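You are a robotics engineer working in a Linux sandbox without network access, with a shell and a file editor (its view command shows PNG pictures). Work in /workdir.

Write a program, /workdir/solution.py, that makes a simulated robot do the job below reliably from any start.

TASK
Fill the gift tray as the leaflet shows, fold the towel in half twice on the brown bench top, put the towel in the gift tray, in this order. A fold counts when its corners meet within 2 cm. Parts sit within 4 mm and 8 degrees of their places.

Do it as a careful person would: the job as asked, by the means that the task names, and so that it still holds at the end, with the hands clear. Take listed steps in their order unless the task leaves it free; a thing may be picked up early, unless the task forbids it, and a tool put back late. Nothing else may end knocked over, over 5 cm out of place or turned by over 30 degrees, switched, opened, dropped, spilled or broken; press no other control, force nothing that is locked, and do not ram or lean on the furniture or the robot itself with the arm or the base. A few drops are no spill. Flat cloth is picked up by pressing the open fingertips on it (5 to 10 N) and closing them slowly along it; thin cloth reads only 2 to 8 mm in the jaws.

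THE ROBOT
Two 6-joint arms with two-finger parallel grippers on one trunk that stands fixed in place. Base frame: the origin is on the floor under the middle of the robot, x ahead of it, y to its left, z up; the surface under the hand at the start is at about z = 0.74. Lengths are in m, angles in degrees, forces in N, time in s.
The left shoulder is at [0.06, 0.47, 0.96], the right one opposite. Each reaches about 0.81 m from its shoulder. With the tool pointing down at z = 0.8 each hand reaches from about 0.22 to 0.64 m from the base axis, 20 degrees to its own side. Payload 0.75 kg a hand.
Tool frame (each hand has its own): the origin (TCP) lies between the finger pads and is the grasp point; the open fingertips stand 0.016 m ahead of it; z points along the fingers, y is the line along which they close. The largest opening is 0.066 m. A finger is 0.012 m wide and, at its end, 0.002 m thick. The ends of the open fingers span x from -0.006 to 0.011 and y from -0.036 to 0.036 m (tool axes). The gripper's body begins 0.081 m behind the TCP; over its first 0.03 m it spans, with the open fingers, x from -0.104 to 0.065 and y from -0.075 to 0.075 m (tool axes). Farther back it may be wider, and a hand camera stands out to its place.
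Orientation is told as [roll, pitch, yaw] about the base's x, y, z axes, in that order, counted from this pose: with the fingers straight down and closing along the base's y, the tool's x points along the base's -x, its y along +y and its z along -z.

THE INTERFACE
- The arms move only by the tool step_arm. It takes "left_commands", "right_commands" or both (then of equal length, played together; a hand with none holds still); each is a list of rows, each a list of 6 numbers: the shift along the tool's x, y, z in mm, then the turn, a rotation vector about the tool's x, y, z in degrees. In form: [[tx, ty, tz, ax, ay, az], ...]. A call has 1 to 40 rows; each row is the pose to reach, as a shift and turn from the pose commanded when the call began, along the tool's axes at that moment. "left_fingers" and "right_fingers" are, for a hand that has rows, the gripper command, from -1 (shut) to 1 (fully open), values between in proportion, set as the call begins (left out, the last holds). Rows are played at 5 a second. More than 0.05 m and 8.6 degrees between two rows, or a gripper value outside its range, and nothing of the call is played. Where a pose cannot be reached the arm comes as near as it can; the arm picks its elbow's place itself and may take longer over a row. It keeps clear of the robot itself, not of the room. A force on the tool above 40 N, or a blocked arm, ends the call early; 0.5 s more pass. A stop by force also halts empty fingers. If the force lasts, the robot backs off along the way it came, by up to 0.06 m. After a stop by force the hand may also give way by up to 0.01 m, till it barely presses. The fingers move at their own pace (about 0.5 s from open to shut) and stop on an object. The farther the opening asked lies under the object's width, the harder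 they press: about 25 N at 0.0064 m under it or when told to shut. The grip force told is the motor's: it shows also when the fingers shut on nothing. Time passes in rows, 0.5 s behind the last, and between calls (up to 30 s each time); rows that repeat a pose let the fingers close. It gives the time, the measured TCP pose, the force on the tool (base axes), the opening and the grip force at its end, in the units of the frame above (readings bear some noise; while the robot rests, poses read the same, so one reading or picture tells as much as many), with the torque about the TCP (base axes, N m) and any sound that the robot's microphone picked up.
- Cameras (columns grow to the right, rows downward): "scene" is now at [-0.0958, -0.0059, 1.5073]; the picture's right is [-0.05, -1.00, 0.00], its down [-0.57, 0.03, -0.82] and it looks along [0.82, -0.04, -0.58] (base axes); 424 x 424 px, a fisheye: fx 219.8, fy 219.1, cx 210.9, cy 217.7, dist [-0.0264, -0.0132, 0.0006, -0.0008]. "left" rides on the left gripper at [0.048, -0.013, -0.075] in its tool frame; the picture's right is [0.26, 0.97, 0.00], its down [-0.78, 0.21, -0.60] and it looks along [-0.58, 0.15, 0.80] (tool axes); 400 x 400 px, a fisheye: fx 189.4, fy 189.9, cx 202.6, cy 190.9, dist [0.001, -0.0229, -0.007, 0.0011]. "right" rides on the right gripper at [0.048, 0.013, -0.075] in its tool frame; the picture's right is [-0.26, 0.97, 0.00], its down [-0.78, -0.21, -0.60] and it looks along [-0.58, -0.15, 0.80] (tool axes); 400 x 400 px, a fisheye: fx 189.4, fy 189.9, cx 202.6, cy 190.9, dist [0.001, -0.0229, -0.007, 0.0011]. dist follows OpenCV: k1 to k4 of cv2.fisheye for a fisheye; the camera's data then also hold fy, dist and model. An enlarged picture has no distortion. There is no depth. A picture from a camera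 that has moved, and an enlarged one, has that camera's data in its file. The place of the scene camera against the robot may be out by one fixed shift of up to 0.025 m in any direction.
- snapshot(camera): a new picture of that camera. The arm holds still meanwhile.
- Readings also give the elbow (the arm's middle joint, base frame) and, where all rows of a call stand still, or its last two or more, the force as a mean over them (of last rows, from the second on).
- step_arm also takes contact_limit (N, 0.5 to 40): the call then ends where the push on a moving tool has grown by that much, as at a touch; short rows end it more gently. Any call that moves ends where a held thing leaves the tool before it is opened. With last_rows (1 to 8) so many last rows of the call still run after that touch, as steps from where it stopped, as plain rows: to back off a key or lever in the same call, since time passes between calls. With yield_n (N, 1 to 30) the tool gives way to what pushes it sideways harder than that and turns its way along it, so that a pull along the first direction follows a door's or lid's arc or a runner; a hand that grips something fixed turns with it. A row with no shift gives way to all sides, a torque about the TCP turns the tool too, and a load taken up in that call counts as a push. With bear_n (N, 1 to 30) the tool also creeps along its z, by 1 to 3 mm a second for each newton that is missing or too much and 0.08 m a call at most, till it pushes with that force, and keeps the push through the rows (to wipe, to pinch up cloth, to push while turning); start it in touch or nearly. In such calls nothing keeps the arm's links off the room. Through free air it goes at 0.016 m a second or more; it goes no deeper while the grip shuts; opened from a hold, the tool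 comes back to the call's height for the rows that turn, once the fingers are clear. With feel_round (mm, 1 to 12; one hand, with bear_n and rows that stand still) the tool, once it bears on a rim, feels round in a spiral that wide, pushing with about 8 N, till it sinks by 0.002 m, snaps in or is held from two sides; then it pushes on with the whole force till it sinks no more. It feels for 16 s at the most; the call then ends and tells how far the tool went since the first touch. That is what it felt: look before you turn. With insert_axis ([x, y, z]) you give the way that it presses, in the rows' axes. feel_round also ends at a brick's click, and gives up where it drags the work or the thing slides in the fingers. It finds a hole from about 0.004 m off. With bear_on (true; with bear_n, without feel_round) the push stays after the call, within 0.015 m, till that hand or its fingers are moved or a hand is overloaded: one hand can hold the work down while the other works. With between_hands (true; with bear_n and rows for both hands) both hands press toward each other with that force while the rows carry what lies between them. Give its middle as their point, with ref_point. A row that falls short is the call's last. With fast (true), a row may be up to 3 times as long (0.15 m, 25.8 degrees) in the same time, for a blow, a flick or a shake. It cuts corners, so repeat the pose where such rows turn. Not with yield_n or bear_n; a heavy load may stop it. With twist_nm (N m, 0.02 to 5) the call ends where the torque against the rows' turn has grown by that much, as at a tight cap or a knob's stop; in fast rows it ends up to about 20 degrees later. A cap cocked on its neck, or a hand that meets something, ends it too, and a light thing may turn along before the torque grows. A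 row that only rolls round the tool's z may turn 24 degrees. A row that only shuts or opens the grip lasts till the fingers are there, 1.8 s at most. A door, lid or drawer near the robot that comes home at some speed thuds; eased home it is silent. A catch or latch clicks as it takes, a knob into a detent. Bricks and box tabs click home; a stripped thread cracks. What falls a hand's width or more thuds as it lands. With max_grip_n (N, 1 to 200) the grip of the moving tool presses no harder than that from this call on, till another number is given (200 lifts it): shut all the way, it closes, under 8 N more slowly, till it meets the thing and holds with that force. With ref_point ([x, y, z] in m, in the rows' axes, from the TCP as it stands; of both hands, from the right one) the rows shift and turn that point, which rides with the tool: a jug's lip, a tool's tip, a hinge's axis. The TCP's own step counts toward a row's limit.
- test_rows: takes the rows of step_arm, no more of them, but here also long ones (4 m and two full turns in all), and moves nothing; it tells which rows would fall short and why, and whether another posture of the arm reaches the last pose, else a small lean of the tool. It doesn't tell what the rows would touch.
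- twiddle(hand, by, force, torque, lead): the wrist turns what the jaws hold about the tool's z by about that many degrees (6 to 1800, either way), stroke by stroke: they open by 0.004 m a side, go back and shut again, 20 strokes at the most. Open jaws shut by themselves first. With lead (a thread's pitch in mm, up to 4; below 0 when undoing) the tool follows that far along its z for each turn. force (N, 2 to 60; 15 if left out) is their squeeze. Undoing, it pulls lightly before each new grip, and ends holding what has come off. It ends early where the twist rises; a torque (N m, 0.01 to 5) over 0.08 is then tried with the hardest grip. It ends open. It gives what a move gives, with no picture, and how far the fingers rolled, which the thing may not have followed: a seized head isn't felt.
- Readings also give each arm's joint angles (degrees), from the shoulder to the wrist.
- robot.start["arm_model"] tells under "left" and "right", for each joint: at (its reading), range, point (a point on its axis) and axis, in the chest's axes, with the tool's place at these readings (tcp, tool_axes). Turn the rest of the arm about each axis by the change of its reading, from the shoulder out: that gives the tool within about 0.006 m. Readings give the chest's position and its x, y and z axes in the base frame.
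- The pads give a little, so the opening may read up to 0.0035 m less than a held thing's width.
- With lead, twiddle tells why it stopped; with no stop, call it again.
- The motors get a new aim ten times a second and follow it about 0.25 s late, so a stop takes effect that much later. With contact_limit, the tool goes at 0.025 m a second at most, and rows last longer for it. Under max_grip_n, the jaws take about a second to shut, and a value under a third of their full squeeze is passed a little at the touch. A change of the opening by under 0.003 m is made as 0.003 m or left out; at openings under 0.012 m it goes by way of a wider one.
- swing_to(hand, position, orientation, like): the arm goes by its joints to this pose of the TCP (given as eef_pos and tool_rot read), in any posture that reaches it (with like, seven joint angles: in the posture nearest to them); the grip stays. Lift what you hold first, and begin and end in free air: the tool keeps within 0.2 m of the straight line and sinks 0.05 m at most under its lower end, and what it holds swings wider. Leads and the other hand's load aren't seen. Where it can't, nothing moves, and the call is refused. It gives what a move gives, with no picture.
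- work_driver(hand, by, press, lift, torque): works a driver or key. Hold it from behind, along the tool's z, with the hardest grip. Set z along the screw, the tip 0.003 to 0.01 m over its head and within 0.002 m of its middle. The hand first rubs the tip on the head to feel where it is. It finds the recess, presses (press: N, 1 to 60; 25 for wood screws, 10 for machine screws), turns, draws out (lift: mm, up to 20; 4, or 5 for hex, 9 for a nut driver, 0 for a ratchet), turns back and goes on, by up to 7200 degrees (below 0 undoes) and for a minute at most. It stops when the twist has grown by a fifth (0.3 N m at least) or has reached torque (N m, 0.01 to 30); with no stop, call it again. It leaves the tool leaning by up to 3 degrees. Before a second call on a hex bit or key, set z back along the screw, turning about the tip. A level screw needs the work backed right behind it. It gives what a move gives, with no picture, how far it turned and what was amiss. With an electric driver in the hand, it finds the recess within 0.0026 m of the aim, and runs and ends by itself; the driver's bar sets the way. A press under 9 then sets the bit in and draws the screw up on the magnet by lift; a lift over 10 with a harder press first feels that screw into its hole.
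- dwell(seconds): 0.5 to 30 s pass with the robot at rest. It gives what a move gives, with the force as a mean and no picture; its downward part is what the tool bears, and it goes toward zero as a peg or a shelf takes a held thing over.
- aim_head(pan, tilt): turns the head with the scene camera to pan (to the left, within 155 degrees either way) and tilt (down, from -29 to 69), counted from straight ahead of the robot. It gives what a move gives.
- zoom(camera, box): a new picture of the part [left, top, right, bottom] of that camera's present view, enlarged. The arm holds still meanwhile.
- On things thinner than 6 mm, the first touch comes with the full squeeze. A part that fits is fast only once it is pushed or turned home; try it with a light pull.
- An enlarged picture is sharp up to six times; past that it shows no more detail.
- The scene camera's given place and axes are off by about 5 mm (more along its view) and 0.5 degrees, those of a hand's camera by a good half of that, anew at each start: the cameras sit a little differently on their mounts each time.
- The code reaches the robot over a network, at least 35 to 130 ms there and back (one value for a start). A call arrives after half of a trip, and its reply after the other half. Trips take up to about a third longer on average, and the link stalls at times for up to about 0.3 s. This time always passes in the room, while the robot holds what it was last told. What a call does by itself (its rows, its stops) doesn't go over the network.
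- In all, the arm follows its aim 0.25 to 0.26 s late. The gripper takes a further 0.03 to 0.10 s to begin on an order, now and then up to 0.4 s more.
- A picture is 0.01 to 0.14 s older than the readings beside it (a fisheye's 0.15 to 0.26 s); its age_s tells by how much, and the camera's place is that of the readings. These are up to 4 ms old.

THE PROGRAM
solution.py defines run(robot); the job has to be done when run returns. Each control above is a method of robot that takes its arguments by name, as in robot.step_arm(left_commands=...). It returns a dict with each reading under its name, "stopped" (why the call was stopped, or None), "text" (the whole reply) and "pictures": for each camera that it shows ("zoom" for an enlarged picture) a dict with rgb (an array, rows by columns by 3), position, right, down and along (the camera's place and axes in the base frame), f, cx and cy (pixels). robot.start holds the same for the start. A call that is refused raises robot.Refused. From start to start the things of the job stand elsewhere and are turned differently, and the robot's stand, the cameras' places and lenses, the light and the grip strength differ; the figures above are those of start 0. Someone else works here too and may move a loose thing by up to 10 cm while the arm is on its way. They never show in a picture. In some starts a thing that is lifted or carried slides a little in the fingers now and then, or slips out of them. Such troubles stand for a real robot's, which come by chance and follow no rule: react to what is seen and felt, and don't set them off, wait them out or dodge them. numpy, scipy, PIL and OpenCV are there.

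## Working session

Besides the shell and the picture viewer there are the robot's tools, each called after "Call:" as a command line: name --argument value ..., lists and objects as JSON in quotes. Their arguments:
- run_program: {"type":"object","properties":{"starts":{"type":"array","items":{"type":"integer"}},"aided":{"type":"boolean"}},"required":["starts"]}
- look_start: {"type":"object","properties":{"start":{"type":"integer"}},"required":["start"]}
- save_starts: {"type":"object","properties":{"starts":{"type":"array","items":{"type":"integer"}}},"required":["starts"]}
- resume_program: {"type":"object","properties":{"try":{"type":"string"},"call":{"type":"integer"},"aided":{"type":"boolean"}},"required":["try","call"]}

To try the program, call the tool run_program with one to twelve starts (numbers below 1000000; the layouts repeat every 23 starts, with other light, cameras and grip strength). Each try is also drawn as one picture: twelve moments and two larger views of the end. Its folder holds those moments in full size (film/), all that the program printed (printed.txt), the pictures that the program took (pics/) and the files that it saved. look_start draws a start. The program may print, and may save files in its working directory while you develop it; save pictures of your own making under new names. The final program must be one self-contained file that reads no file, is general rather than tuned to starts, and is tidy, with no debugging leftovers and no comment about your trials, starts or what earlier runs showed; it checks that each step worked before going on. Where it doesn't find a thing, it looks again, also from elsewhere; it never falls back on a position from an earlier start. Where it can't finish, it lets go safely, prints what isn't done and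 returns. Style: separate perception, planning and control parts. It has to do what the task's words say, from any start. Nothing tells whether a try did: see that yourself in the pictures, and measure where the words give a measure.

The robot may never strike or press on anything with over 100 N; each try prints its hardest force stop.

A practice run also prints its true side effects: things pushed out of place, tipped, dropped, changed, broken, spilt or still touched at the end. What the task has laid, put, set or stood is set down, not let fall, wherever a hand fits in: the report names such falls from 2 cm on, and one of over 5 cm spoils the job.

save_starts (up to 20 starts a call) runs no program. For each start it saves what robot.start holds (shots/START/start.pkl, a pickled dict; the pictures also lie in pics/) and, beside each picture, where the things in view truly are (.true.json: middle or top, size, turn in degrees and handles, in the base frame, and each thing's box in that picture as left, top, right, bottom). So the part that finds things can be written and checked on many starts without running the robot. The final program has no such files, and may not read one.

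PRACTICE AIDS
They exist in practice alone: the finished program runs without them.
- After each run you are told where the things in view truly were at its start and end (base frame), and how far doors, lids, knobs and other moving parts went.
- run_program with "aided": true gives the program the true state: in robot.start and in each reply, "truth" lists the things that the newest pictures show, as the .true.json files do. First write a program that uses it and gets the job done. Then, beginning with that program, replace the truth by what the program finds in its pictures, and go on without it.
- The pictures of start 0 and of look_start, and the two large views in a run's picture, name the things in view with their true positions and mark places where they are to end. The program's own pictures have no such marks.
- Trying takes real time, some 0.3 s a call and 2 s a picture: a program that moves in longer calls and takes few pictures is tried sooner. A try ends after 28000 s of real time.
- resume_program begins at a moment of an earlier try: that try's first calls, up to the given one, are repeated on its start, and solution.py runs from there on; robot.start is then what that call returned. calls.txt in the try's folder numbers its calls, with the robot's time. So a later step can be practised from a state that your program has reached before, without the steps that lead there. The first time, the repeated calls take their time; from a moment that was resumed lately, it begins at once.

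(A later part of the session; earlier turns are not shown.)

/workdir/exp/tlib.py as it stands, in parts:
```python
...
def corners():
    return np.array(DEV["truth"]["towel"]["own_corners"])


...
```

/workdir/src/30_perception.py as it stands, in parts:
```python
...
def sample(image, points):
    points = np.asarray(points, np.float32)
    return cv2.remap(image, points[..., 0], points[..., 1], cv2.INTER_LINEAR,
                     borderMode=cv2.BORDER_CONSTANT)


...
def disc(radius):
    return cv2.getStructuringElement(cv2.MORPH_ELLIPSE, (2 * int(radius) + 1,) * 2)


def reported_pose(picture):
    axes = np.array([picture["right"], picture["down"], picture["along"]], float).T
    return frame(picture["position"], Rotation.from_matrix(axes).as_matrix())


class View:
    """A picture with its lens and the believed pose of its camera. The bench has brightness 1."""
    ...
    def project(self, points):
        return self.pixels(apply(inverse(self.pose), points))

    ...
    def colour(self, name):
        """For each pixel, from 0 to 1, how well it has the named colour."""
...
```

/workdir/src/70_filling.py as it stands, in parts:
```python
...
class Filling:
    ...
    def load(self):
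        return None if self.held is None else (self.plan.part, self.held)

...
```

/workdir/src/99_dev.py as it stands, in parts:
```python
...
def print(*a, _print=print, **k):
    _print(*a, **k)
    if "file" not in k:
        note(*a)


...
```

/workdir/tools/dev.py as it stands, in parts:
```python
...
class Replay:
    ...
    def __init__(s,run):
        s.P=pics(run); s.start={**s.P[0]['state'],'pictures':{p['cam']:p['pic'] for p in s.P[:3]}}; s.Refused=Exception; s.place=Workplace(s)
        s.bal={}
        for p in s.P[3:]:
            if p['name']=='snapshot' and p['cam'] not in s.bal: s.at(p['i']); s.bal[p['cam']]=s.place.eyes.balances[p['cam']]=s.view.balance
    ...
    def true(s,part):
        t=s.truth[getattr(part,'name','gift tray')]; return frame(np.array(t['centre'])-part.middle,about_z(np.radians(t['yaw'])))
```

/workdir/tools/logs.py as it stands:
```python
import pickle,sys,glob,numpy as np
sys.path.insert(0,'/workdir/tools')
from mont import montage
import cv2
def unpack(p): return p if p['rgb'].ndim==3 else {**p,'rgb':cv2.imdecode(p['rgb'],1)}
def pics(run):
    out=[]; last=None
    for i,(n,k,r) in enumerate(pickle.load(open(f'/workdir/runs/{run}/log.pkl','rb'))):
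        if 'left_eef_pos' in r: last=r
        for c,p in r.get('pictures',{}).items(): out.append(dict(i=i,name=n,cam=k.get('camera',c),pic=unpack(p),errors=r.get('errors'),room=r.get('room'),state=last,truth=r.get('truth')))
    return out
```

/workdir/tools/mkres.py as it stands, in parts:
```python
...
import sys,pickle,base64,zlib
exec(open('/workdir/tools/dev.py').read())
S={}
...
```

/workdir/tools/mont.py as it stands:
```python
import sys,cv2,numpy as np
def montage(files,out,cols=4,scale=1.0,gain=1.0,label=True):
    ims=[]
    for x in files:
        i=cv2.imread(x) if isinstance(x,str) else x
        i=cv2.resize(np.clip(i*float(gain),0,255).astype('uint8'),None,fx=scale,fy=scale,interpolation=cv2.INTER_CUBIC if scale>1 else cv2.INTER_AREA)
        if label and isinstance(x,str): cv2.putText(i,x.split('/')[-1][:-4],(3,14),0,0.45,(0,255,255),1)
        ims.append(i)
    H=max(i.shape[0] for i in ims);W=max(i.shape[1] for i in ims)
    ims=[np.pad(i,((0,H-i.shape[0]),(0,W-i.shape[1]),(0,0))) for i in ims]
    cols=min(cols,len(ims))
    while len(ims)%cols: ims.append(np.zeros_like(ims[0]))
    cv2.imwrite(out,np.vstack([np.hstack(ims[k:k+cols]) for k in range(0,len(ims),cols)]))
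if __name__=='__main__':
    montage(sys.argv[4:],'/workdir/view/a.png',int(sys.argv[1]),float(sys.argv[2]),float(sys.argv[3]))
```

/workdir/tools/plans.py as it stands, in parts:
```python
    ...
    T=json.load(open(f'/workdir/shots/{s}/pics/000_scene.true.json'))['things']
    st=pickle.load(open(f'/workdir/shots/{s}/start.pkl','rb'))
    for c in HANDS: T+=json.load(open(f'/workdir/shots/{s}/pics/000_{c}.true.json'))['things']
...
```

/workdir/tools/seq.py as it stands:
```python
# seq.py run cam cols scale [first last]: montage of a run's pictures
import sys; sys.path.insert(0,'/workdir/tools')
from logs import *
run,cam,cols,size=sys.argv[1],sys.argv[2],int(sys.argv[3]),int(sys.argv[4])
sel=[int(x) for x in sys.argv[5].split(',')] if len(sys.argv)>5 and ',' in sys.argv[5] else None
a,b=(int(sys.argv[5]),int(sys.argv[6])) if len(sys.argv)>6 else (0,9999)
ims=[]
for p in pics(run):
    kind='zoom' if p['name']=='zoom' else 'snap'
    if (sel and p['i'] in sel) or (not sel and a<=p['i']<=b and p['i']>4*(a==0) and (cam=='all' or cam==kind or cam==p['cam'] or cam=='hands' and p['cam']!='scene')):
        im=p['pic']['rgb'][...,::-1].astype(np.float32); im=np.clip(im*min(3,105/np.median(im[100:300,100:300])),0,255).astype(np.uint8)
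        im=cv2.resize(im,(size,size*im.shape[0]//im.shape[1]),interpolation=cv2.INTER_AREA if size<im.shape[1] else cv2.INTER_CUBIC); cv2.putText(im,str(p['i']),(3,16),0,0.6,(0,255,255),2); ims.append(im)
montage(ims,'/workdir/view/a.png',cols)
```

```bash
cd /workdir; grep -v sink runs/025_start2/notes.txt; python3 tools/seq.py 025_start2 all 5 380
```

```text
[5 398s] at [(19, 0.0029, [240, 152, 511]), (22, 0.0025, [298, -68, 509])]
[6 406s] at [(20, 0.0029, [522, 219, 224]), (18, 0.0025, [584, 6, 228])]
[7 406s] LOOK apex [[290, 224, 3], [343, -27, 3], [584, 2, 236], [520, 216, 232]] top 0.976 open 0.54
[8 410s] at [(31, 0.0029, [396, 224, 99]), (18, 0.0025, [443, 9, 95])]
[9 410s] LOOK 0.1 [[290, 224, 3], [343, -27, 3], [448, 5, 103], [395, 221, 106]] top 0.846 open 0.55
[10 413s] at [(34, 0.0029, [340, 214, 38]), (18, 0.0025, [387, -3, 35])]
[11 413s] LOOK 0.04 [[290, 224, 3], [343, -27, 3], [393, -7, 43], [339, 211, 46]] top 0.786 open 0.52
[12 415s] at [(27, 0.0029, [308, 208, 9]), (20, 0.0025, [359, -8, 11])]
[13 415s] LOOK 0.009 [[281, 220, 3], [339, -32, 3], [365, -12, 20], [307, 206, 16]] top 0.764 open 0.51
[15 422s] LOOK open [[284, 218, 3], [338, -32, 3], [358, -17, 21], [301, 209, 28]] top 0.768 open 0.51
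[16 424s] [array([277.3, 223.3, 746.7]), array([341.9, -33.6, 747.7])]
[17 424s] LOOK out [[270, 206, 3], [327, -45, 3], [340, -39, 20], [268, 207, 9]] top 0.76 open 0.52
[19 425s] LOOK up [[268, 204, 3], [328, -45, 3], [329, -42, 14], [267, 203, 15]] top 0.755 open 0.52
[19 425s] GAPS fold 1 c2-c1 [  60. -249.    0.] c3-c4 [  62. -245.   -1.] c1-c4 [  1.   1. -12.] c2-c3 [ -1.  -3. -11.]
[24 435s] [276.7 194.7 745. ]
[25 435s] LOOK pressed [[269, 204, 1], [328, -45, 3], [329, -42, 14], [267, 202, 8]] top 0.754 open 0.52
[31 446s] [336.2 -31.3 746.1]
[32 446s] LOOK pressed [[269, 205, 3], [328, -43, 1], [329, -40, 3], [266, 204, 14]] top 0.754 open 0.52
[35 456s] LOOK fold 1 [[269, 205, 3], [328, -43, 3], [329, -40, 14], [266, 204, 14]] top 0.754 open 0.52
[35 456s] GAPS fold 1 c2-c1 [  59. -248.    0.] c3-c4 [  63. -244.    0.] c1-c4 [  3.   1. -11.] c2-c3 [ -1.  -3. -11.]
[35 456s] real 102.2237 cpu 0.8822
```

View /workdir/view/a.png

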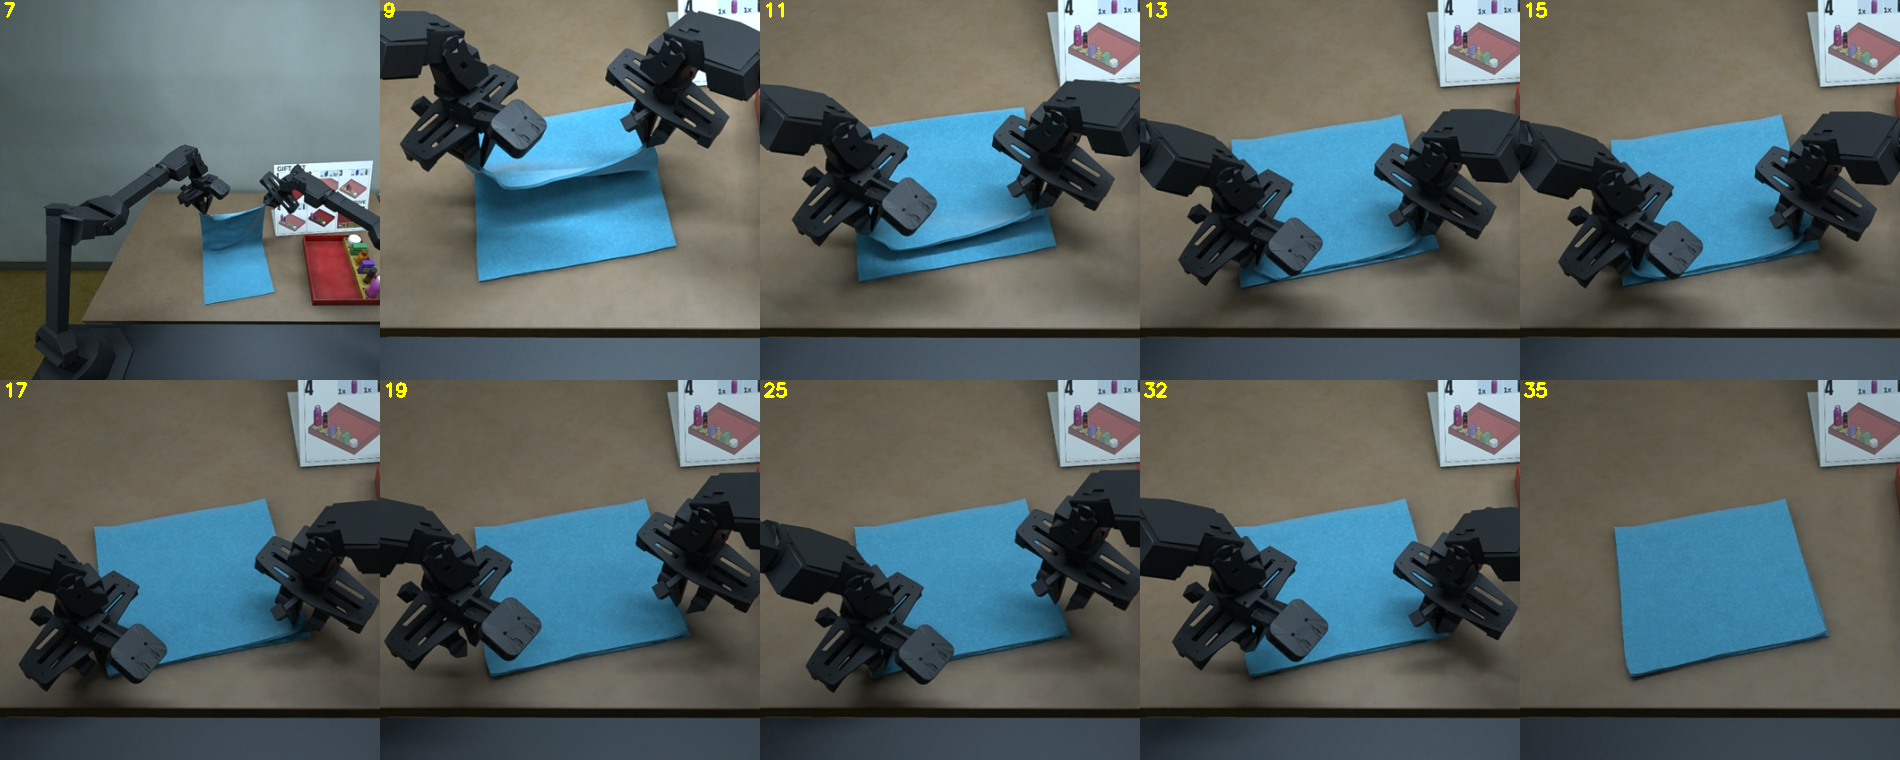

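```bash
cd /workdir; cat tools/logs.py; cat > /tmp/q.py <<'EOF'
exec(open('/workdir/tools/dev.py').read())
for s in range(23):
    st=pickle.load(open(f'/workdir/shots/{s}/start.pkl','rb'))
    T=json.load(open(glob.glob(f'/workdir/shots/{s}/pics/*scene*.true.json')[0]))['things']
    tw=[t for t in T if t['name']=='towel'][0]; c=np.array(tw['own_corners'])
    out=[]
    for cam in ('scene','left'):
        pic=st['pictures'][cam]; v=View(pic,reported_pose(pic))
        hsv=cv2.cvtColor(v.rgb,cv2.COLOR_RGB2HSV)
        m=cv2.erode(np.uint8((v.colour('blue')>0.9)&(hsv[...,1]>0.4)&(v.open>0)),disc(2))>0
        out.append(np.percentile(hsv[m],[5,50,95],axis=0).T.ravel()*np.repeat([1,100,100],3) if m.sum()>20 else None)
        if cam=='scene':
            u=v.project(np.array([[x,y,0.74] for x in (0.1,0.13,0.15) for y in (0,0.1,0.2)]))
            out.append(np.median(sample(hsv,u[None])[0],axis=0)*[1,100,100])
    print(s,*[None if o is None else o.round().astype(int) for o in out], round(np.linalg.norm(c[2]-c[3]),3))
EOF
python3 /tmp/q.py
```

```text
import pickle,sys,glob,numpy as np
sys.path.insert(0,'/workdir/tools')
from mont import montage
import cv2
def unpack(p): return p if p['rgb'].ndim==3 else {**p,'rgb':cv2.imdecode(p['rgb'],1)}
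def pics(run):
    out=[]; last=None
    for i,(n,k,r) in enumerate(pickle.load(open(f'/workdir/runs/{run}/log.pkl','rb'))):
        if 'left_eef_pos' in r: last=r
        for c,p in r.get('pictures',{}).items(): out.append(dict(i=i,name=n,cam=k.get('camera',c),pic=unpack(p),errors=r.get('errors'),room=r.get('room'),state=last,truth=r.get('truth')))
    return out
0 [197 198 199  52  59  62 105 144 165] [218  11  75] [194 195 197  46  55  57  85 134 155] 0.248
1 [195 196 197  48  53  60  99 149 170] [213   5  77] [193 194 196  47  53  56  89 139 156] 0.249
2 [195 196 197  50  56  59 100 142 160] [210   8  79] [193 194 196  47  53  55  95 134 152] 0.25
3 [194 196 197  47  54  59  99 151 168] [209   5  79] [193 193 196  45  51  54  84 138 154] 0.251
4 [195 196 197  49  55  60  95 140 161] [212   6  76] [193 194 196  47  54  57  83 127 147] 0.248
5 [195 196 197  50  56  60 110 148 168] [216   8  76] [193 194 195  48  54  56 109 143 156] 0.251
6 [195 196 197  47  54  58  90 139 160] [215   4  59] [194 195 197  46  54  56  88 133 149] 0.224
7 [195 196 198  47  55  59  97 147 165] [215   6  75] [195 195 197  46  54  56  88 141 156] 0.252
8 [196 197 198  49  55  58 103 151 172] [213   6  72] [195 196 197  48  55  56 110 152 168] 0.212
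9 [196 197 198  48  56  59  89 122 150] [211   6  68] [196 197 198  47  57  59  81 128 156] 0.248
10 [195 197 198  48  56  59  97 140 161] [217   7  76] [193 194 196  47  55  57  89 126 148] 0.25
11 [196 197 198  49  55  59  99 142 156] [211   7  81] [195 195 197  48  55  57  77 129 146] 0.248
12 [195 197 199  50  56  60  94 139 156] [211   8  78] [193 195 196  46  54  56 100 138 152] 0.243
13 [194 195 196  47  53  56  97 150 171] [205   2  75] [194 195 196  46  53  55 110 149 163] 0.248
14 [195 196 197  49  56  59  94 134 163] [211   6  74] [194 195 197  48  56  58  92 130 156] 0.249
15 [195 196 197  50  56  59 107 144 164] [215   7  74] [194 194 196  46  55  57 113 141 152] 0.249
16 [196 197 198  48  54  57 103 154 176] [218   7  76] [194 194 195  49  53  55 122 152 166] 0.228
17 [195 197 198  48  55  58  97 140 161] [215   6  75] [194 195 197  49  55  56  93 135 154] 0.229
18 [195 197 198  49  56  60  92 134 159] [218   8  77] [193 194 196  47  55  58  83 122 149] 0.22
19 [194 195 196  47  53  58  94 145 166] [198   5  71] [193 193 195  46  53  55  94 144 158] 0.253
20 [193 194 196  44  52  56 100 143 167] [200   3  59] [192 193 194  45  51  54 129 151 158] 0.249
21 [195 196 197  50  55  59  99 137 149] [213   5  74] [194 194 196  48  55  56  93 133 146] 0.225
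22 [194 196 197  47  55  58  94 130 159] [208   8  77] [194 194 197  46  54  57  85 125 151] 0.245
```

```bash
cd /workdir && ls src exp tools && wc -l src/[0-9]*.py exp/*.py | grep -v 98_resume && cat build.sh && cat src/00_head.py src/10_geometry.py
```

```text
exp:
e1.py
e2.py
lib.py
t1.py
t10.py
t2.py
t3.py
t4.py
t5.py
t6.py
t7.py
t8.py
t9.py
tlib.py

src:
00_head.py
10_geometry.py
20_models.py
30_perception.py
35_calibration.py
50_planning.py
60_control.py
65_looking.py
70_filling.py
90_run.py
98_resume.py
99_dev.py

tools:
armerr.py
armfit.py
bundle.py
dev.py
ed.py
inhand.py
lag.py
lagfit.py
layouts.pkl
logs.py
mkres.py
mont.py
plans.py
refit.py
seq.py
servo.py
sheet.py
    12 src/00_head.py
   127 src/10_geometry.py
   391 src/20_models.py
   364 src/30_perception.py
    72 src/35_calibration.py
   296 src/50_planning.py
   168 src/60_control.py
   166 src/65_looking.py
   272 src/70_filling.py
     9 src/90_run.py
   116 src/99_dev.py
    31 exp/e1.py
    28 exp/e2.py
    74 exp/lib.py
    25 exp/t1.py
    47 exp/t10.py
    57 exp/t2.py
    35 exp/t3.py
    31 exp/t4.py
    91 exp/t5.py
    35 exp/t6.py
    66 exp/t7.py
    77 exp/t8.py
   111 exp/t9.py
   127 exp/tlib.py
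  2832 total
cd /workdir && cat src/*.py "$@" > solution.py && python3 -c "import solution" && wc -l solution.py
"""Fills the gift tray, folds the towel in half twice on the bench and lays it in the tray."""

import copy
import dataclasses
import functools
import itertools
from dataclasses import dataclass

import cv2
import numpy as np
from scipy.optimize import least_squares
from scipy.spatial.transform import Rotation


# ======================================================================================
# Geometry
# ======================================================================================

BENCH_Z = 0.74
UP = np.array([0.0, 0.0, 1.0])
TOOL_DOWN = np.diag([-1.0, 1.0, -1.0])


def unit(vectors):
    vectors = np.asarray(vectors, float)
    return vectors / np.maximum(np.linalg.norm(vectors, axis=-1, keepdims=True), 1e-12)


def ramp(value, low, high):
    """0 at `low`, 1 at `high`, linear between; `high` may be the smaller."""
    return np.clip((value - low) / (high - low), 0.0, 1.0)


def wrap(angle, period=2 * np.pi):
    return (angle + period / 2) % period - period / 2


def bearing(vector):
    return float(np.arctan2(vector[1], vector[0]))


def heading(angle):
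    return np.array([np.cos(angle), np.sin(angle), 0.0])


def rotation(vector):
    return cv2.Rodrigues(np.asarray(vector, float))[0]


def rotation_vector(matrix):
    return Rotation.from_matrix(matrix).as_rotvec()


def about_x(angle):
    c, s = np.cos(angle), np.sin(angle)
    return np.array([[1.0, 0.0, 0.0], [0.0, c, -s], [0.0, s, c]])


def about_y(angle):
    c, s = np.cos(angle), np.sin(angle)
    return np.array([[c, 0.0, s], [0.0, 1.0, 0.0], [-s, 0.0, c]])


def about_z(angle):
    c, s = np.cos(angle), np.sin(angle)
    return np.array([[c, -s, 0.0], [s, c, 0.0], [0.0, 0.0, 1.0]])


def frame(position=(0.0, 0.0, 0.0), axes=None):
    pose = np.eye(4)
    pose[:3, 3] = position
    if axes is not None:
        pose[:3, :3] = axes
    return pose


def inverse(pose):
    return frame(-pose[:3, :3].T @ pose[:3, 3], pose[:3, :3].T)


def apply(pose, points):
    return np.asarray(points) @ pose[:3, :3].T + pose[:3, 3]


def shifted(pose, shift):
    return frame(pose[:3, 3] + shift, pose[:3, :3])


def nudged(pose, change):
    """The pose shifted by change[:3] and turned about its origin by change[3:]."""
    return frame(pose[:3, 3] + change[:3], rotation(change[3:]) @ pose[:3, :3])


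def difference(goal, pose):
    """The change that nudges `pose` into `goal`."""
    return np.r_[goal[:3, 3] - pose[:3, 3], rotation_vector(goal[:3, :3] @ pose[:3, :3].T)]


def yaw_of(pose):
    return bearing(pose[:3, 0])


def levelled(pose):
    """The pose set upright on the bench."""
    return frame([pose[0, 3], pose[1, 3], BENCH_Z], about_z(yaw_of(pose)))


def tool_axes(yaw, tilt=0.0, spin=0.0):
    """Fingers down, spun about themselves, then leaning by `tilt` toward the bearing `yaw`."""
    return about_z(yaw) @ about_y(-tilt) @ about_z(spin) @ TOOL_DOWN


def box_corners(low, high):
    return np.array(list(itertools.product(*zip(low, high))), float)


def between(start, end, count):
    """`count` points spread evenly between two points, without the ends."""
    start, end = np.asarray(start, float), np.asarray(end, float)
    return start + ((np.arange(count) + 0.5) / count)[:, None] * (end - start)


def circle(count):
    angles = np.linspace(0.0, 2 * np.pi, count, endpoint=False)
    return np.c_[np.cos(angles), np.sin(angles), np.zeros(count)]


def slab_distance(excess):
    """Signed distance from a solid, given how far a point exceeds each of its bounds."""
    return np.linalg.norm(np.maximum(excess, 0.0), axis=-1) + np.minimum(excess.max(-1), 0.0)


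def cross2(a, b):
    return a[..., 0] * b[..., 1] - a[..., 1] * b[..., 0]


def inside_convex(polygon, points):
    turns = cross2(np.roll(polygon, -1, axis=0) - polygon, points[:, None] - polygon)
    return np.all(turns >= 0, axis=1) | np.all(turns <= 0, axis=1)
```

```bash
cd /workdir && cat src/50_planning.py src/60_control.py
```

```text
# ======================================================================================
# Planning: free space, grasps and paths
# ======================================================================================

GRIP_POINT = np.array([0.003, 0.0, 0.004])
AMPLE = 0.085
ROW_STEP, ROW_TURN = 0.03, np.radians(7.0)
PARKED = {hand: frame([0.28, 0.62 * SIDE[hand], 1.06], TOOL_DOWN) for hand in HANDS}


class Room:
    """What stands on the bench, and how far an arm stays from it."""

    def __init__(self, calibration):
        self.calibration = calibration
        self.poses = {}

    def changed(self, poses):
        """This room with some things moved, or gone where their pose is None."""
        room = Room(self.calibration)
        room.poses = {thing: pose for thing, pose in {**self.poses, **poses}.items()
                      if pose is not None}
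        return room

    def gap(self, points, without=()):
        """The least distance from the things, the bench, the robot's stand and the next table."""
        x, y, z = points.T
        return min(self.thing_gap(points, without), z.min() - BENCH_Z,
                   np.maximum(x - 0.17, z - 0.80).min(), np.maximum(y + 0.72, z - 0.95).min())

    def thing_gap(self, points, without=()):
        """The least distance of the points from the things on the bench, AMPLE at the most."""
        gap = AMPLE
        for thing, pose in self.poses.items():
            if thing in without:
                continue
            low, high = apply(pose, thing.bounds).min(0), apply(pose, thing.bounds).max(0)
            near = points[np.all((points > low - AMPLE) & (points < high + AMPLE), axis=1)]
            if len(near):
                gap = min(gap, thing.distance(apply(inverse(pose), near)).min())
        return float(gap)

    def reach(self, hand, tool):
        """How far the joints stay from their limits at this tool pose, in radians."""
        return CHAINS[hand].margin(self.calibration.joints(hand, tool))

    def arm_gap(self, hand, joints, shape, without=()):
        """The gap of an arm whose tool carries the points `shape`."""
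        elbow, wrist, _ = CHAINS[hand].links(joints)
        tool = self.calibration.tool(hand, joints)
        spine = np.vstack([between(elbow, wrist, 6), between(wrist, apply(tool, [0, 0, -0.12]), 3)])
        return min(self.gap(apply(tool, shape), without), self.gap(spine, without) - WRIST_RADIUS)


def eased(count):
    """Shares of a way for `count` rows that start and end gently."""
    share = np.arange(1, count + 1) / count
    return share - 0.6 * np.sin(2 * np.pi * share) / (2 * np.pi)


def joint_line(hand, start, end, step=ROW_STEP):
    """Rows of joint angles that sweep from one posture to another."""
    poses = [CHAINS[hand].forward(start + share * (end - start)) for share in np.linspace(0, 1, 9)]
    moves = np.array([difference(b, a) for a, b in itertools.pairwise(poses)])
    count = 8 * 1.6 * max(np.linalg.norm(moves[:, :3], axis=1).max() / (1.4 * step),
                          np.linalg.norm(moves[:, 3:], axis=1).max() / ROW_TURN)
    return [start + share * (end - start) for share in eased(max(1, int(np.ceil(count))))]


def pose_line(start, end, step=ROW_STEP):
    """Tool poses along the straight line from one to another."""
    change = difference(end, start)
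    count = 1.6 * max(np.linalg.norm(change[:3]) / (1.4 * step), np.linalg.norm(change[3:]) / ROW_TURN)
    return [nudged(start, share * change) for share in eased(max(1, int(np.ceil(count))))]


def plan_travel(room, hand, start, end, shape, without=()):
    """Rows of joint angles from one posture to another that keep clear of things, or None."""
    chain = CHAINS[hand]

    def raised(joints, lift, pull):
        pose = chain.forward(joints)
        inward = unit((chain.shoulder - pose[:3, 3]) * [1.0, 1.0, 0.0])
        return chain.limited(chain.backward(shifted(pose, lift * UP + pull * inward)))

    def gap(joints):
        return room.arm_gap(hand, joints, shape, without)

    level = max(chain.forward(start)[2, 3], chain.forward(end)[2, 3])
    ends = gap(start), gap(end)
    best, best_lack = None, 0.008
    for lift, pull in ((None, 0.0), (0.0, 0.0), (0.04, 0.0), (0.08, 0.0), (0.08, 0.06),
                       (0.13, 0.03), (0.13, 0.12), (0.2, 0.1)):
        vias = [] if lift is None else [
            raised(joints, level + lift - chain.forward(joints)[2, 3], pull)
            for joints in (start, end)]
        rows = [row for a, b in itertools.pairwise([start, *vias, end])
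                for row in joint_line(hand, a, b)]
        tips = np.array([chain.forward(row)[:3, 3] for row in rows])
        wanted = np.min([np.full(len(rows), 0.03)] + [
            least - 0.001 + 0.15 * np.linalg.norm(tips - chain.forward(joints)[:3, 3], axis=1)
            for least, joints in zip(ends, (start, end))], axis=0)
        lack = max(need - gap(row) for need, row in zip(wanted, rows))
        if lack <= 0:
            return rows
        if lack < best_lack:
            best, best_lack = rows, lack
    return best


def plan_tray_views(room, hand, tray):
    """Tool poses, as different as may be, from which a hand's camera sees the tray."""
    middle = apply(tray, TRAY.middle)
    toward = bearing(middle - CHAINS[hand].shoulder)
    mount = room.calibration.mount(hand)
    sight = unit([-0.35, 0.08 * SIDE[hand], 0.93])
    wishes = ((0, 0, 0), (0, 5, 85), (0, 5, -85), (40, 30, -30), (-40, 30, 30), (0, 35, 0))
    if hand == "left":
        wishes = ((0, 30, 0), (0, 45, 60), (0, 45, -60), (-25, 20, 10))
    poses = []
    for swing, tilt, spin in np.radians(wishes):
        for distance, lean in itertools.product((0.27, 0.32, 0.38, 0.45, 0.53), (0.0, 0.2, 0.4)):
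            axes = tool_axes(toward + swing, tilt + lean, spin)
            pose = frame(middle - axes @ (distance * sight + mount[:3, 3]), axes)
            joints = room.calibration.joints(hand, pose)
            if room.reach(hand, pose) > 0.1 and room.arm_gap(
                    hand, joints, gripper_points(FULL_OPENING)) > 0.039:
                poses.append(pose)
                break
    return poses


@dataclass
class Transfer:
    """One way to carry a part. `grip` is the tool's pose in its frame as the jaws close."""
    part: Part
    hand: str
    grip: np.ndarray
    goal: np.ndarray
    cost: float
    final: bool = False


# The jaws' play on each side and the least gap from other things, when taking and when releasing.
TAKING, RELEASING = (0.010, 0.006), (0.0035, 0.003)
RELEASE_HEIGHT = 0.002


def squared(part, grip):
    """The grip once the closing jaws have turned a box to face them."""
    skew = 0.0 if part.round else wrap(bearing(grip[:3, 1]), np.pi / 2)
    return frame(axes=about_z(-skew)) @ grip


def gripped(part, grip):
    """The part's pose in the tool's frame once the jaws have shut at this grip."""
    held = inverse(squared(part, grip))
    return shifted(held, [0.0, -apply(held, grip[2, 3] * UP)[1], 0.0])


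def grip_width(part, grip):
    between_jaws = part.cloud[part.cloud[:, 2] > grip[2, 3] - 0.018]
    return float(np.ptp(between_jaws @ grip[:3, 1]))


def open_for(part, grip, play):
    return round(min(FULL_OPENING, grip_width(part, grip) + 2 * play), 3)


def hover_height(part, pose, tool):
    """How far over a grasp the fingertips are well above the part."""
    return max(0.04, apply(pose, part.cloud)[:, 2].max() + 0.035 - tool[2, 3])


def grasp_cost(room, hand, part, pose, grip, purpose):
    """The cost of lowering the hand to this grip on the part at `pose`; inf if it cannot."""
    play, least_gap = purpose
    tool = pose @ grip
    column = [shifted(tool, share * hover_height(part, pose, tool) * UP) for share in (0, 0.5, 1)]
    postures = [room.calibration.joints(hand, each) for each in column[::2]]
    reach = min(map(CHAINS[hand].margin, postures))
    if reach < np.radians(3.0):
        return np.inf
    shape = gripper_points(open_for(part, grip, play))
    if part.distance(apply(grip, shape)).min() < 0.002:
        return np.inf
    gap = AMPLE
    for each in column:
        gap = min(gap, room.gap(apply(each, shape), [part]))
        if gap < least_gap:
            return np.inf
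    return (0.2 * (2 * least_gap / min(gap, 0.02)) ** 2 + 0.5 * ramp(reach, 0.35, 0.05)
            + 0.05 * postures[0][5] ** 2 + 0.1 * postures[0][3] ** 2)


def plan_transfer(room, hand, part, goals, tilts, skews=(0,)):
    """The cheapest way for a hand to take the part and stand it at one of the goals, or None."""
    pose = room.poses[part]
    yaws = np.radians(np.arange(0, 360, 15) if part.round else
                      np.add.outer([0, 90, 180, 270], skews).ravel())
    best = None
    for tilt, height in itertools.product(np.radians(tilts), part.grips):
        cost = 1.5 * tilt ** 2 + 0.25 * (height > part.grips[0])
        if best is not None and cost + 0.1 > best.cost:
            continue
        grips = [frame(height * UP, tool_axes(yaw, tilt)) @ frame(-GRIP_POINT) for yaw in yaws]
        takes = [(grasp_cost(room, hand, part, pose, grip, TAKING)
                  + 12 * max(0.0, grip_width(part, grip) - 2 * part.half.min())
                  + 4 * np.linalg.norm(difference(squared(part, grip), grip)[3:]), grip)
                 for grip in grips if grip_width(part, grip) < FULL_OPENING - 0.01]
        takes = sorted((take for take in takes if take[0] < np.inf), key=lambda take: take[0])
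        for take_cost, grip in takes[:1 if part.round else 4]:
            for goal, turn in itertools.product(goals, yaws if part.round else (0.0, np.pi)):
                goal = goal @ frame(axes=about_z(turn))
                total = cost + take_cost + grasp_cost(
                    room, hand, part, shifted(goal, RELEASE_HEIGHT * UP), squared(part, grip),
                    RELEASING)
                if total < (np.inf if best is None else best.cost):
                    best = Transfer(part, hand, grip, goal, total)
    return best


def plan_insertion(room, part):
    """A transfer by the right hand straight into the part's pocket, or None."""
    seat = room.poses[TRAY] @ TRAY.seat(part)
    plan = plan_transfer(room, "right", part, [seat], (0, 10, -10, 20, -20, 30, 40))
    return plan and dataclasses.replace(plan, final=True)


def plan_relay(room, part, spots):
    """A transfer by either hand to a free spot from where the part is easy to insert, or None."""
    start = room.poses[part][:3, 3]
    post = np.array([0.03, 0.06, 0.09])[:, None] * UP
    crowding = np.array([AMPLE - room.thing_gap(spot + post, [part]) for spot in spots])
    spans = {hand: np.linalg.norm((spots - CHAINS[hand].shoulder)[:, :2], axis=1) for hand in HANDS}
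    ways = np.linalg.norm(spots - start, axis=1)
    turns = np.radians([0] if part.round else [0, 30, 60, 90, 120, 150])
    plans = []
    for hand in HANDS:
        drawback = (12 * crowding + 0.5 * ways + 10.0 * (ways < 0.08)
                    + 8 * np.maximum(spans["right"] - 0.5, 0) + 4 * np.maximum(spans[hand] - 0.55, 0))
        for _ in range(min(4, len(spots))):
            spot = spots[np.argmin(drawback)]
            drawback[np.linalg.norm(spots - spot, axis=1) < 0.06] += 100.0
            first = plan_transfer(room, hand, part, [frame(spot, about_z(turn)) for turn in turns],
                                  (0, 15, -15, 30, 40, 50, 60, 75, 90), (0, 12, -12, 24, -24))
            if first is None:
                continue
            second = plan_insertion(room.changed({part: first.goal}), part)
            if second:
                plans.append(dataclasses.replace(first, cost=first.cost + second.cost))
                break
    return min(plans, key=lambda plan: plan.cost, default=None)


def plan_delivery(room, plan, spots):
    """A new goal for a part in the hand: its pocket if that was meant, else a free spot; or None."""
    part, hand, grip = plan.part, plan.hand, squared(plan.part, plan.grip)
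    yaws = np.radians(np.arange(0, 360, 15))
    seat = room.poses[TRAY] @ TRAY.seat(part)
    goals = [(seat @ frame(axes=about_z(yaw)), True) for yaw in yaws[::1 if part.round else 12]
             if plan.final]
    spans = np.linalg.norm((spots - CHAINS["right"].shoulder)[:, :2], axis=1)
    goals += [(frame(spot, about_z(yaw)), False)
              for spot in spots[np.argsort(np.abs(spans - 0.45))[:200:8]] for yaw in yaws[::3]]
    plans = [Transfer(part, hand, grip, goal, 5.0 * (not final) + grasp_cost(
        room, hand, part, shifted(goal, RELEASE_HEIGHT * UP), grip, RELEASING), final)
        for goal, final in goals]
    return min((plan for plan in plans if plan.cost < np.inf), key=lambda plan: plan.cost,
               default=None)


def plan_next(room, waiting, spots):
    """The next transfer. Parts that will be hard to reach in their turn are moved closer first."""
    seats = {part: room.poses[TRAY] @ TRAY.seat(part) for part in waiting}
    later = {part: room.changed({other: seats[other] for other in waiting[:index]})
             for index, part in enumerate(waiting)}
    direct = {part: plan_insertion(later[part], part) for part in waiting}
    awkward = [part for part in waiting if direct[part] is None or direct[part].cost > 3.0]
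    for part in awkward:
        relay = plan_relay(room, part, spots)
        if relay and (direct[part] is None or relay.cost < direct[part].cost - 0.5):
            return relay
    for part in awkward:
        if direct[part] or part is not waiting[0] and plan_relay(later[part], part, spots):
            continue
        others = sorted((other for other in waiting if other is not part), key=lambda other:
                        np.linalg.norm((room.poses[other] - room.poses[part])[:3, 3]))
        for blockers in (*itertools.combinations(others[:4], 1), *itertools.combinations(others[:4], 2)):
            if plan_relay(room.changed(dict.fromkeys(blockers)), part, spots):
                for blocker in blockers:
                    if relay := plan_relay(room, blocker, spots):
                        return relay
    return direct[waiting[0]]


# ======================================================================================
# Control: soft arms with friction
# ======================================================================================

class Setback(Exception):
    """A step did not work out."""


class Defeat(Exception):
    """The job cannot be finished."""


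def read_pose(readings, hand):
    turn = Rotation.from_euler("xyz", readings[f"{hand}_tool_rot"], degrees=True)
    return frame(readings[f"{hand}_eef_pos"], turn.as_matrix() @ TOOL_DOWN)


class Arms:
    """Moves the arms. Their commands run ahead by what gravity and friction will take back."""

    SLACK = np.radians([0.12, 0.72, 0.33, 0.14, 0.18, 0.12])
    MOST_BIAS = np.radians([0.4, 0.8, 0.7, 0.7, 0.7, 0.7])
    CALL_ROWS, LONGEST_STEP, WIDEST_TURN = 40, 0.047, np.radians(8.2)

    def __init__(self, robot, calibration):
        self.robot, self.calibration = robot, calibration
        self.readings = robot.start
        self.lead, self.bias = ({hand: np.zeros(6) for hand in HANDS} for _ in range(2))
        self.command = {hand: self.joints(hand) - self.sag(hand, self.joints(hand)) for hand in HANDS}
        self.drag = 0.0

    def joints(self, hand):
        return CHAINS[hand].backward(read_pose(self.readings, hand))

    def tool(self, hand):
        return self.calibration.tool(hand, self.joints(hand))

    def opening(self, hand):
        return self.readings[f"{hand}_width"]

    def push(self, hand):
        """The upward force on the tool; the joints' friction shows in it too."""
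        return self.readings[f"{hand}_force"][2]

    @staticmethod
    def sag(hand, joints):
        """How far the arm's own weight bends each joint."""
        chain = CHAINS[hand]
        elbow, wrist, tool = chain.links(joints)
        levers = (np.diff([chain.shoulder, elbow, wrist, apply(tool, [0.0, 0.0, -0.1])], axis=0)
                  @ heading(chain.sign * joints[0]))
        return np.radians([0.0, levers @ [2.4, 1.55, 0.8], levers @ [0.0, 1.75, 1.0], 0.0,
                           0.8 * levers[2], 0.0])

    def _learn(self, hand):
        """Splits how far the command leads an arm at rest into friction and a lasting bias."""
        joints = self.joints(hand)
        ahead = self.command[hand] + self.sag(hand, joints) - joints
        self.lead[hand] = np.clip(ahead - self.bias[hand], -self.SLACK, self.SLACK)
        self.bias[hand] = np.clip(ahead - self.lead[hand], -self.MOST_BIAS, self.MOST_BIAS)

    def _aims(self, hand, path):
        aims, before = [], self.joints(hand)
        for joints in path:
            self.lead[hand] = np.clip(self.lead[hand] + 8 * (joints - before), -self.SLACK, self.SLACK)
            self.bias[hand] *= np.exp(-np.abs(joints - before).max() / 0.4)
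            aims.append(joints - self.sag(hand, joints) + self.lead[hand] + self.bias[hand])
            before = joints
        return aims

    def swing(self, hand, pose):
        """Swings an arm to a pose in free air. From then on its command is known exactly."""
        joints = self.calibration.joints(hand, pose)
        aim = joints - self.sag(hand, joints)
        tool = CHAINS[hand].forward(aim)
        turn = Rotation.from_matrix(tool[:3, :3] @ TOOL_DOWN).as_euler("xyz", degrees=True)
        try:
            self.readings = self.robot.swing_to(hand=hand, position=tool[:3, 3].tolist(),
                                                orientation=turn.tolist())
        except self.robot.Refused:
            return
        self.command[hand] = self.joints(hand) if self.readings["stopped"] else aim
        self._learn(hand)

    def _in_short_steps(self, aims):
        """The aims of each hand, with more put between where a step is too long."""
        ways = {hand: np.array([self.command[hand], *aims[hand]]) for hand in aims}
        steps = np.array([[difference(b, a) for a, b in itertools.pairwise(
            map(CHAINS[hand].forward, way))] for hand, way in ways.items()])
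        counts = np.ceil(np.maximum(np.linalg.norm(steps[..., :3], axis=2) / self.LONGEST_STEP,
                                    np.linalg.norm(steps[..., 3:], axis=2) / self.WIDEST_TURN)
                         .max(0) + 1e-9).astype(int)
        return {hand: [a + (b - a) * share / count
                       for (a, b), count in zip(itertools.pairwise(way), counts)
                       for share in range(1, count + 1)] for hand, way in ways.items()}

    def _play(self, aims, openings, **options):
        aims = self._in_short_steps(aims)
        for hand, opening in openings.items():
            options[f"{hand}_fingers"] = float(np.clip(2 * opening / FULL_OPENING - 1, -1, 1))
        for at in range(0, len(next(iter(aims.values()))), self.CALL_ROWS):
            for hand, way in aims.items():
                origin = inverse(CHAINS[hand].forward(self.command[hand]))
                rows = [origin @ CHAINS[hand].forward(aim) for aim in way[at:at + self.CALL_ROWS]]
                options[f"{hand}_commands"] = [
                    np.r_[1000 * row[:3, 3], np.degrees(rotation_vector(row[:3, :3]))].tolist()
                    for row in rows]
            try:
                self.readings = self.robot.step_arm(**options)
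            except self.robot.Refused as refusal:
                raise Setback(f"a move was refused: {refusal}") from None
            trouble = self.readings["stopped"]
            for hand, way in aims.items():
                self.command[hand] = (self.joints(hand) if trouble or "bear_n" in options
                                      else way[:at + self.CALL_ROWS][-1])
            if trouble:
                raise Setback(f"the arm {trouble}")

    def follow(self, paths, openings=None, touching=False):
        """Takes each hand along its rows of joint angles, at the same time."""
        length = 1 + max(map(len, paths.values()))
        self._play({hand: self._aims(hand, [*path, *path[-1:] * (length - len(path))])
                    for hand, path in paths.items()}, openings or {})
        if not touching:
            for hand in paths:
                self._learn(hand)

    def trace(self, paths, openings=None, touching=False):
        """Takes each hand along its rows of tool poses, at the same time."""
        self.follow({hand: [self.calibration.joints(hand, pose) for pose in path]
                     for hand, path in paths.items()}, openings, touching)

    def line(self, hand, pose, step=ROW_STEP, touching=False):
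        self.trace({hand: pose_line(self.tool(hand), pose, step)}, touching=touching)

    def miss(self, hand, pose):
        """How far the tool is from a pose, a turn counting by its effect 5 cm away."""
        return float(np.linalg.norm(difference(pose, self.tool(hand)) * np.repeat([1.0, 0.05], 3)))

    def sink(self, hand, pose, heights, tolerance=0.0):
        """Lowers the tool toward a pose by slow steps, till it is within `tolerance` of above it.

        Steps that keep going down turn few joints back, so friction spoils them least.
        """
        self.drag = 0.0
        for height in heights:
            goal = shifted(pose, height * UP)
            self.line(hand, goal, max(0.002, 0.2 * self.miss(hand, goal)))
            self.drag = max(self.drag, self.push(hand))
            note("  sink", height, 1000 * difference(self.tool(hand), goal))
            if np.linalg.norm((goal - self.tool(hand))[:2, 3]) < tolerance:
                break

    def feel_down(self, hand, pose, heights):
        """Goes on from `sink` by short steps till something bears the tool; returns its height."""
        for height in heights:
            self.line(hand, shifted(pose, height * UP), 0.003, touching=True)
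            reached = (self.tool(hand) - pose)[2, 3]
            note("  feel", height, 1000 * difference(self.tool(hand), pose), self.push(hand), self.drag)
            if self.push(hand) > self.drag + 4.5 or reached > height + 0.006:
                break
        return reached

    def grip(self, openings, rows=3, **options):
        """Sets the openings of the hands while the arms stand still."""
        self._play({hand: [self.command[hand]] * rows for hand in openings}, openings, **options)
```

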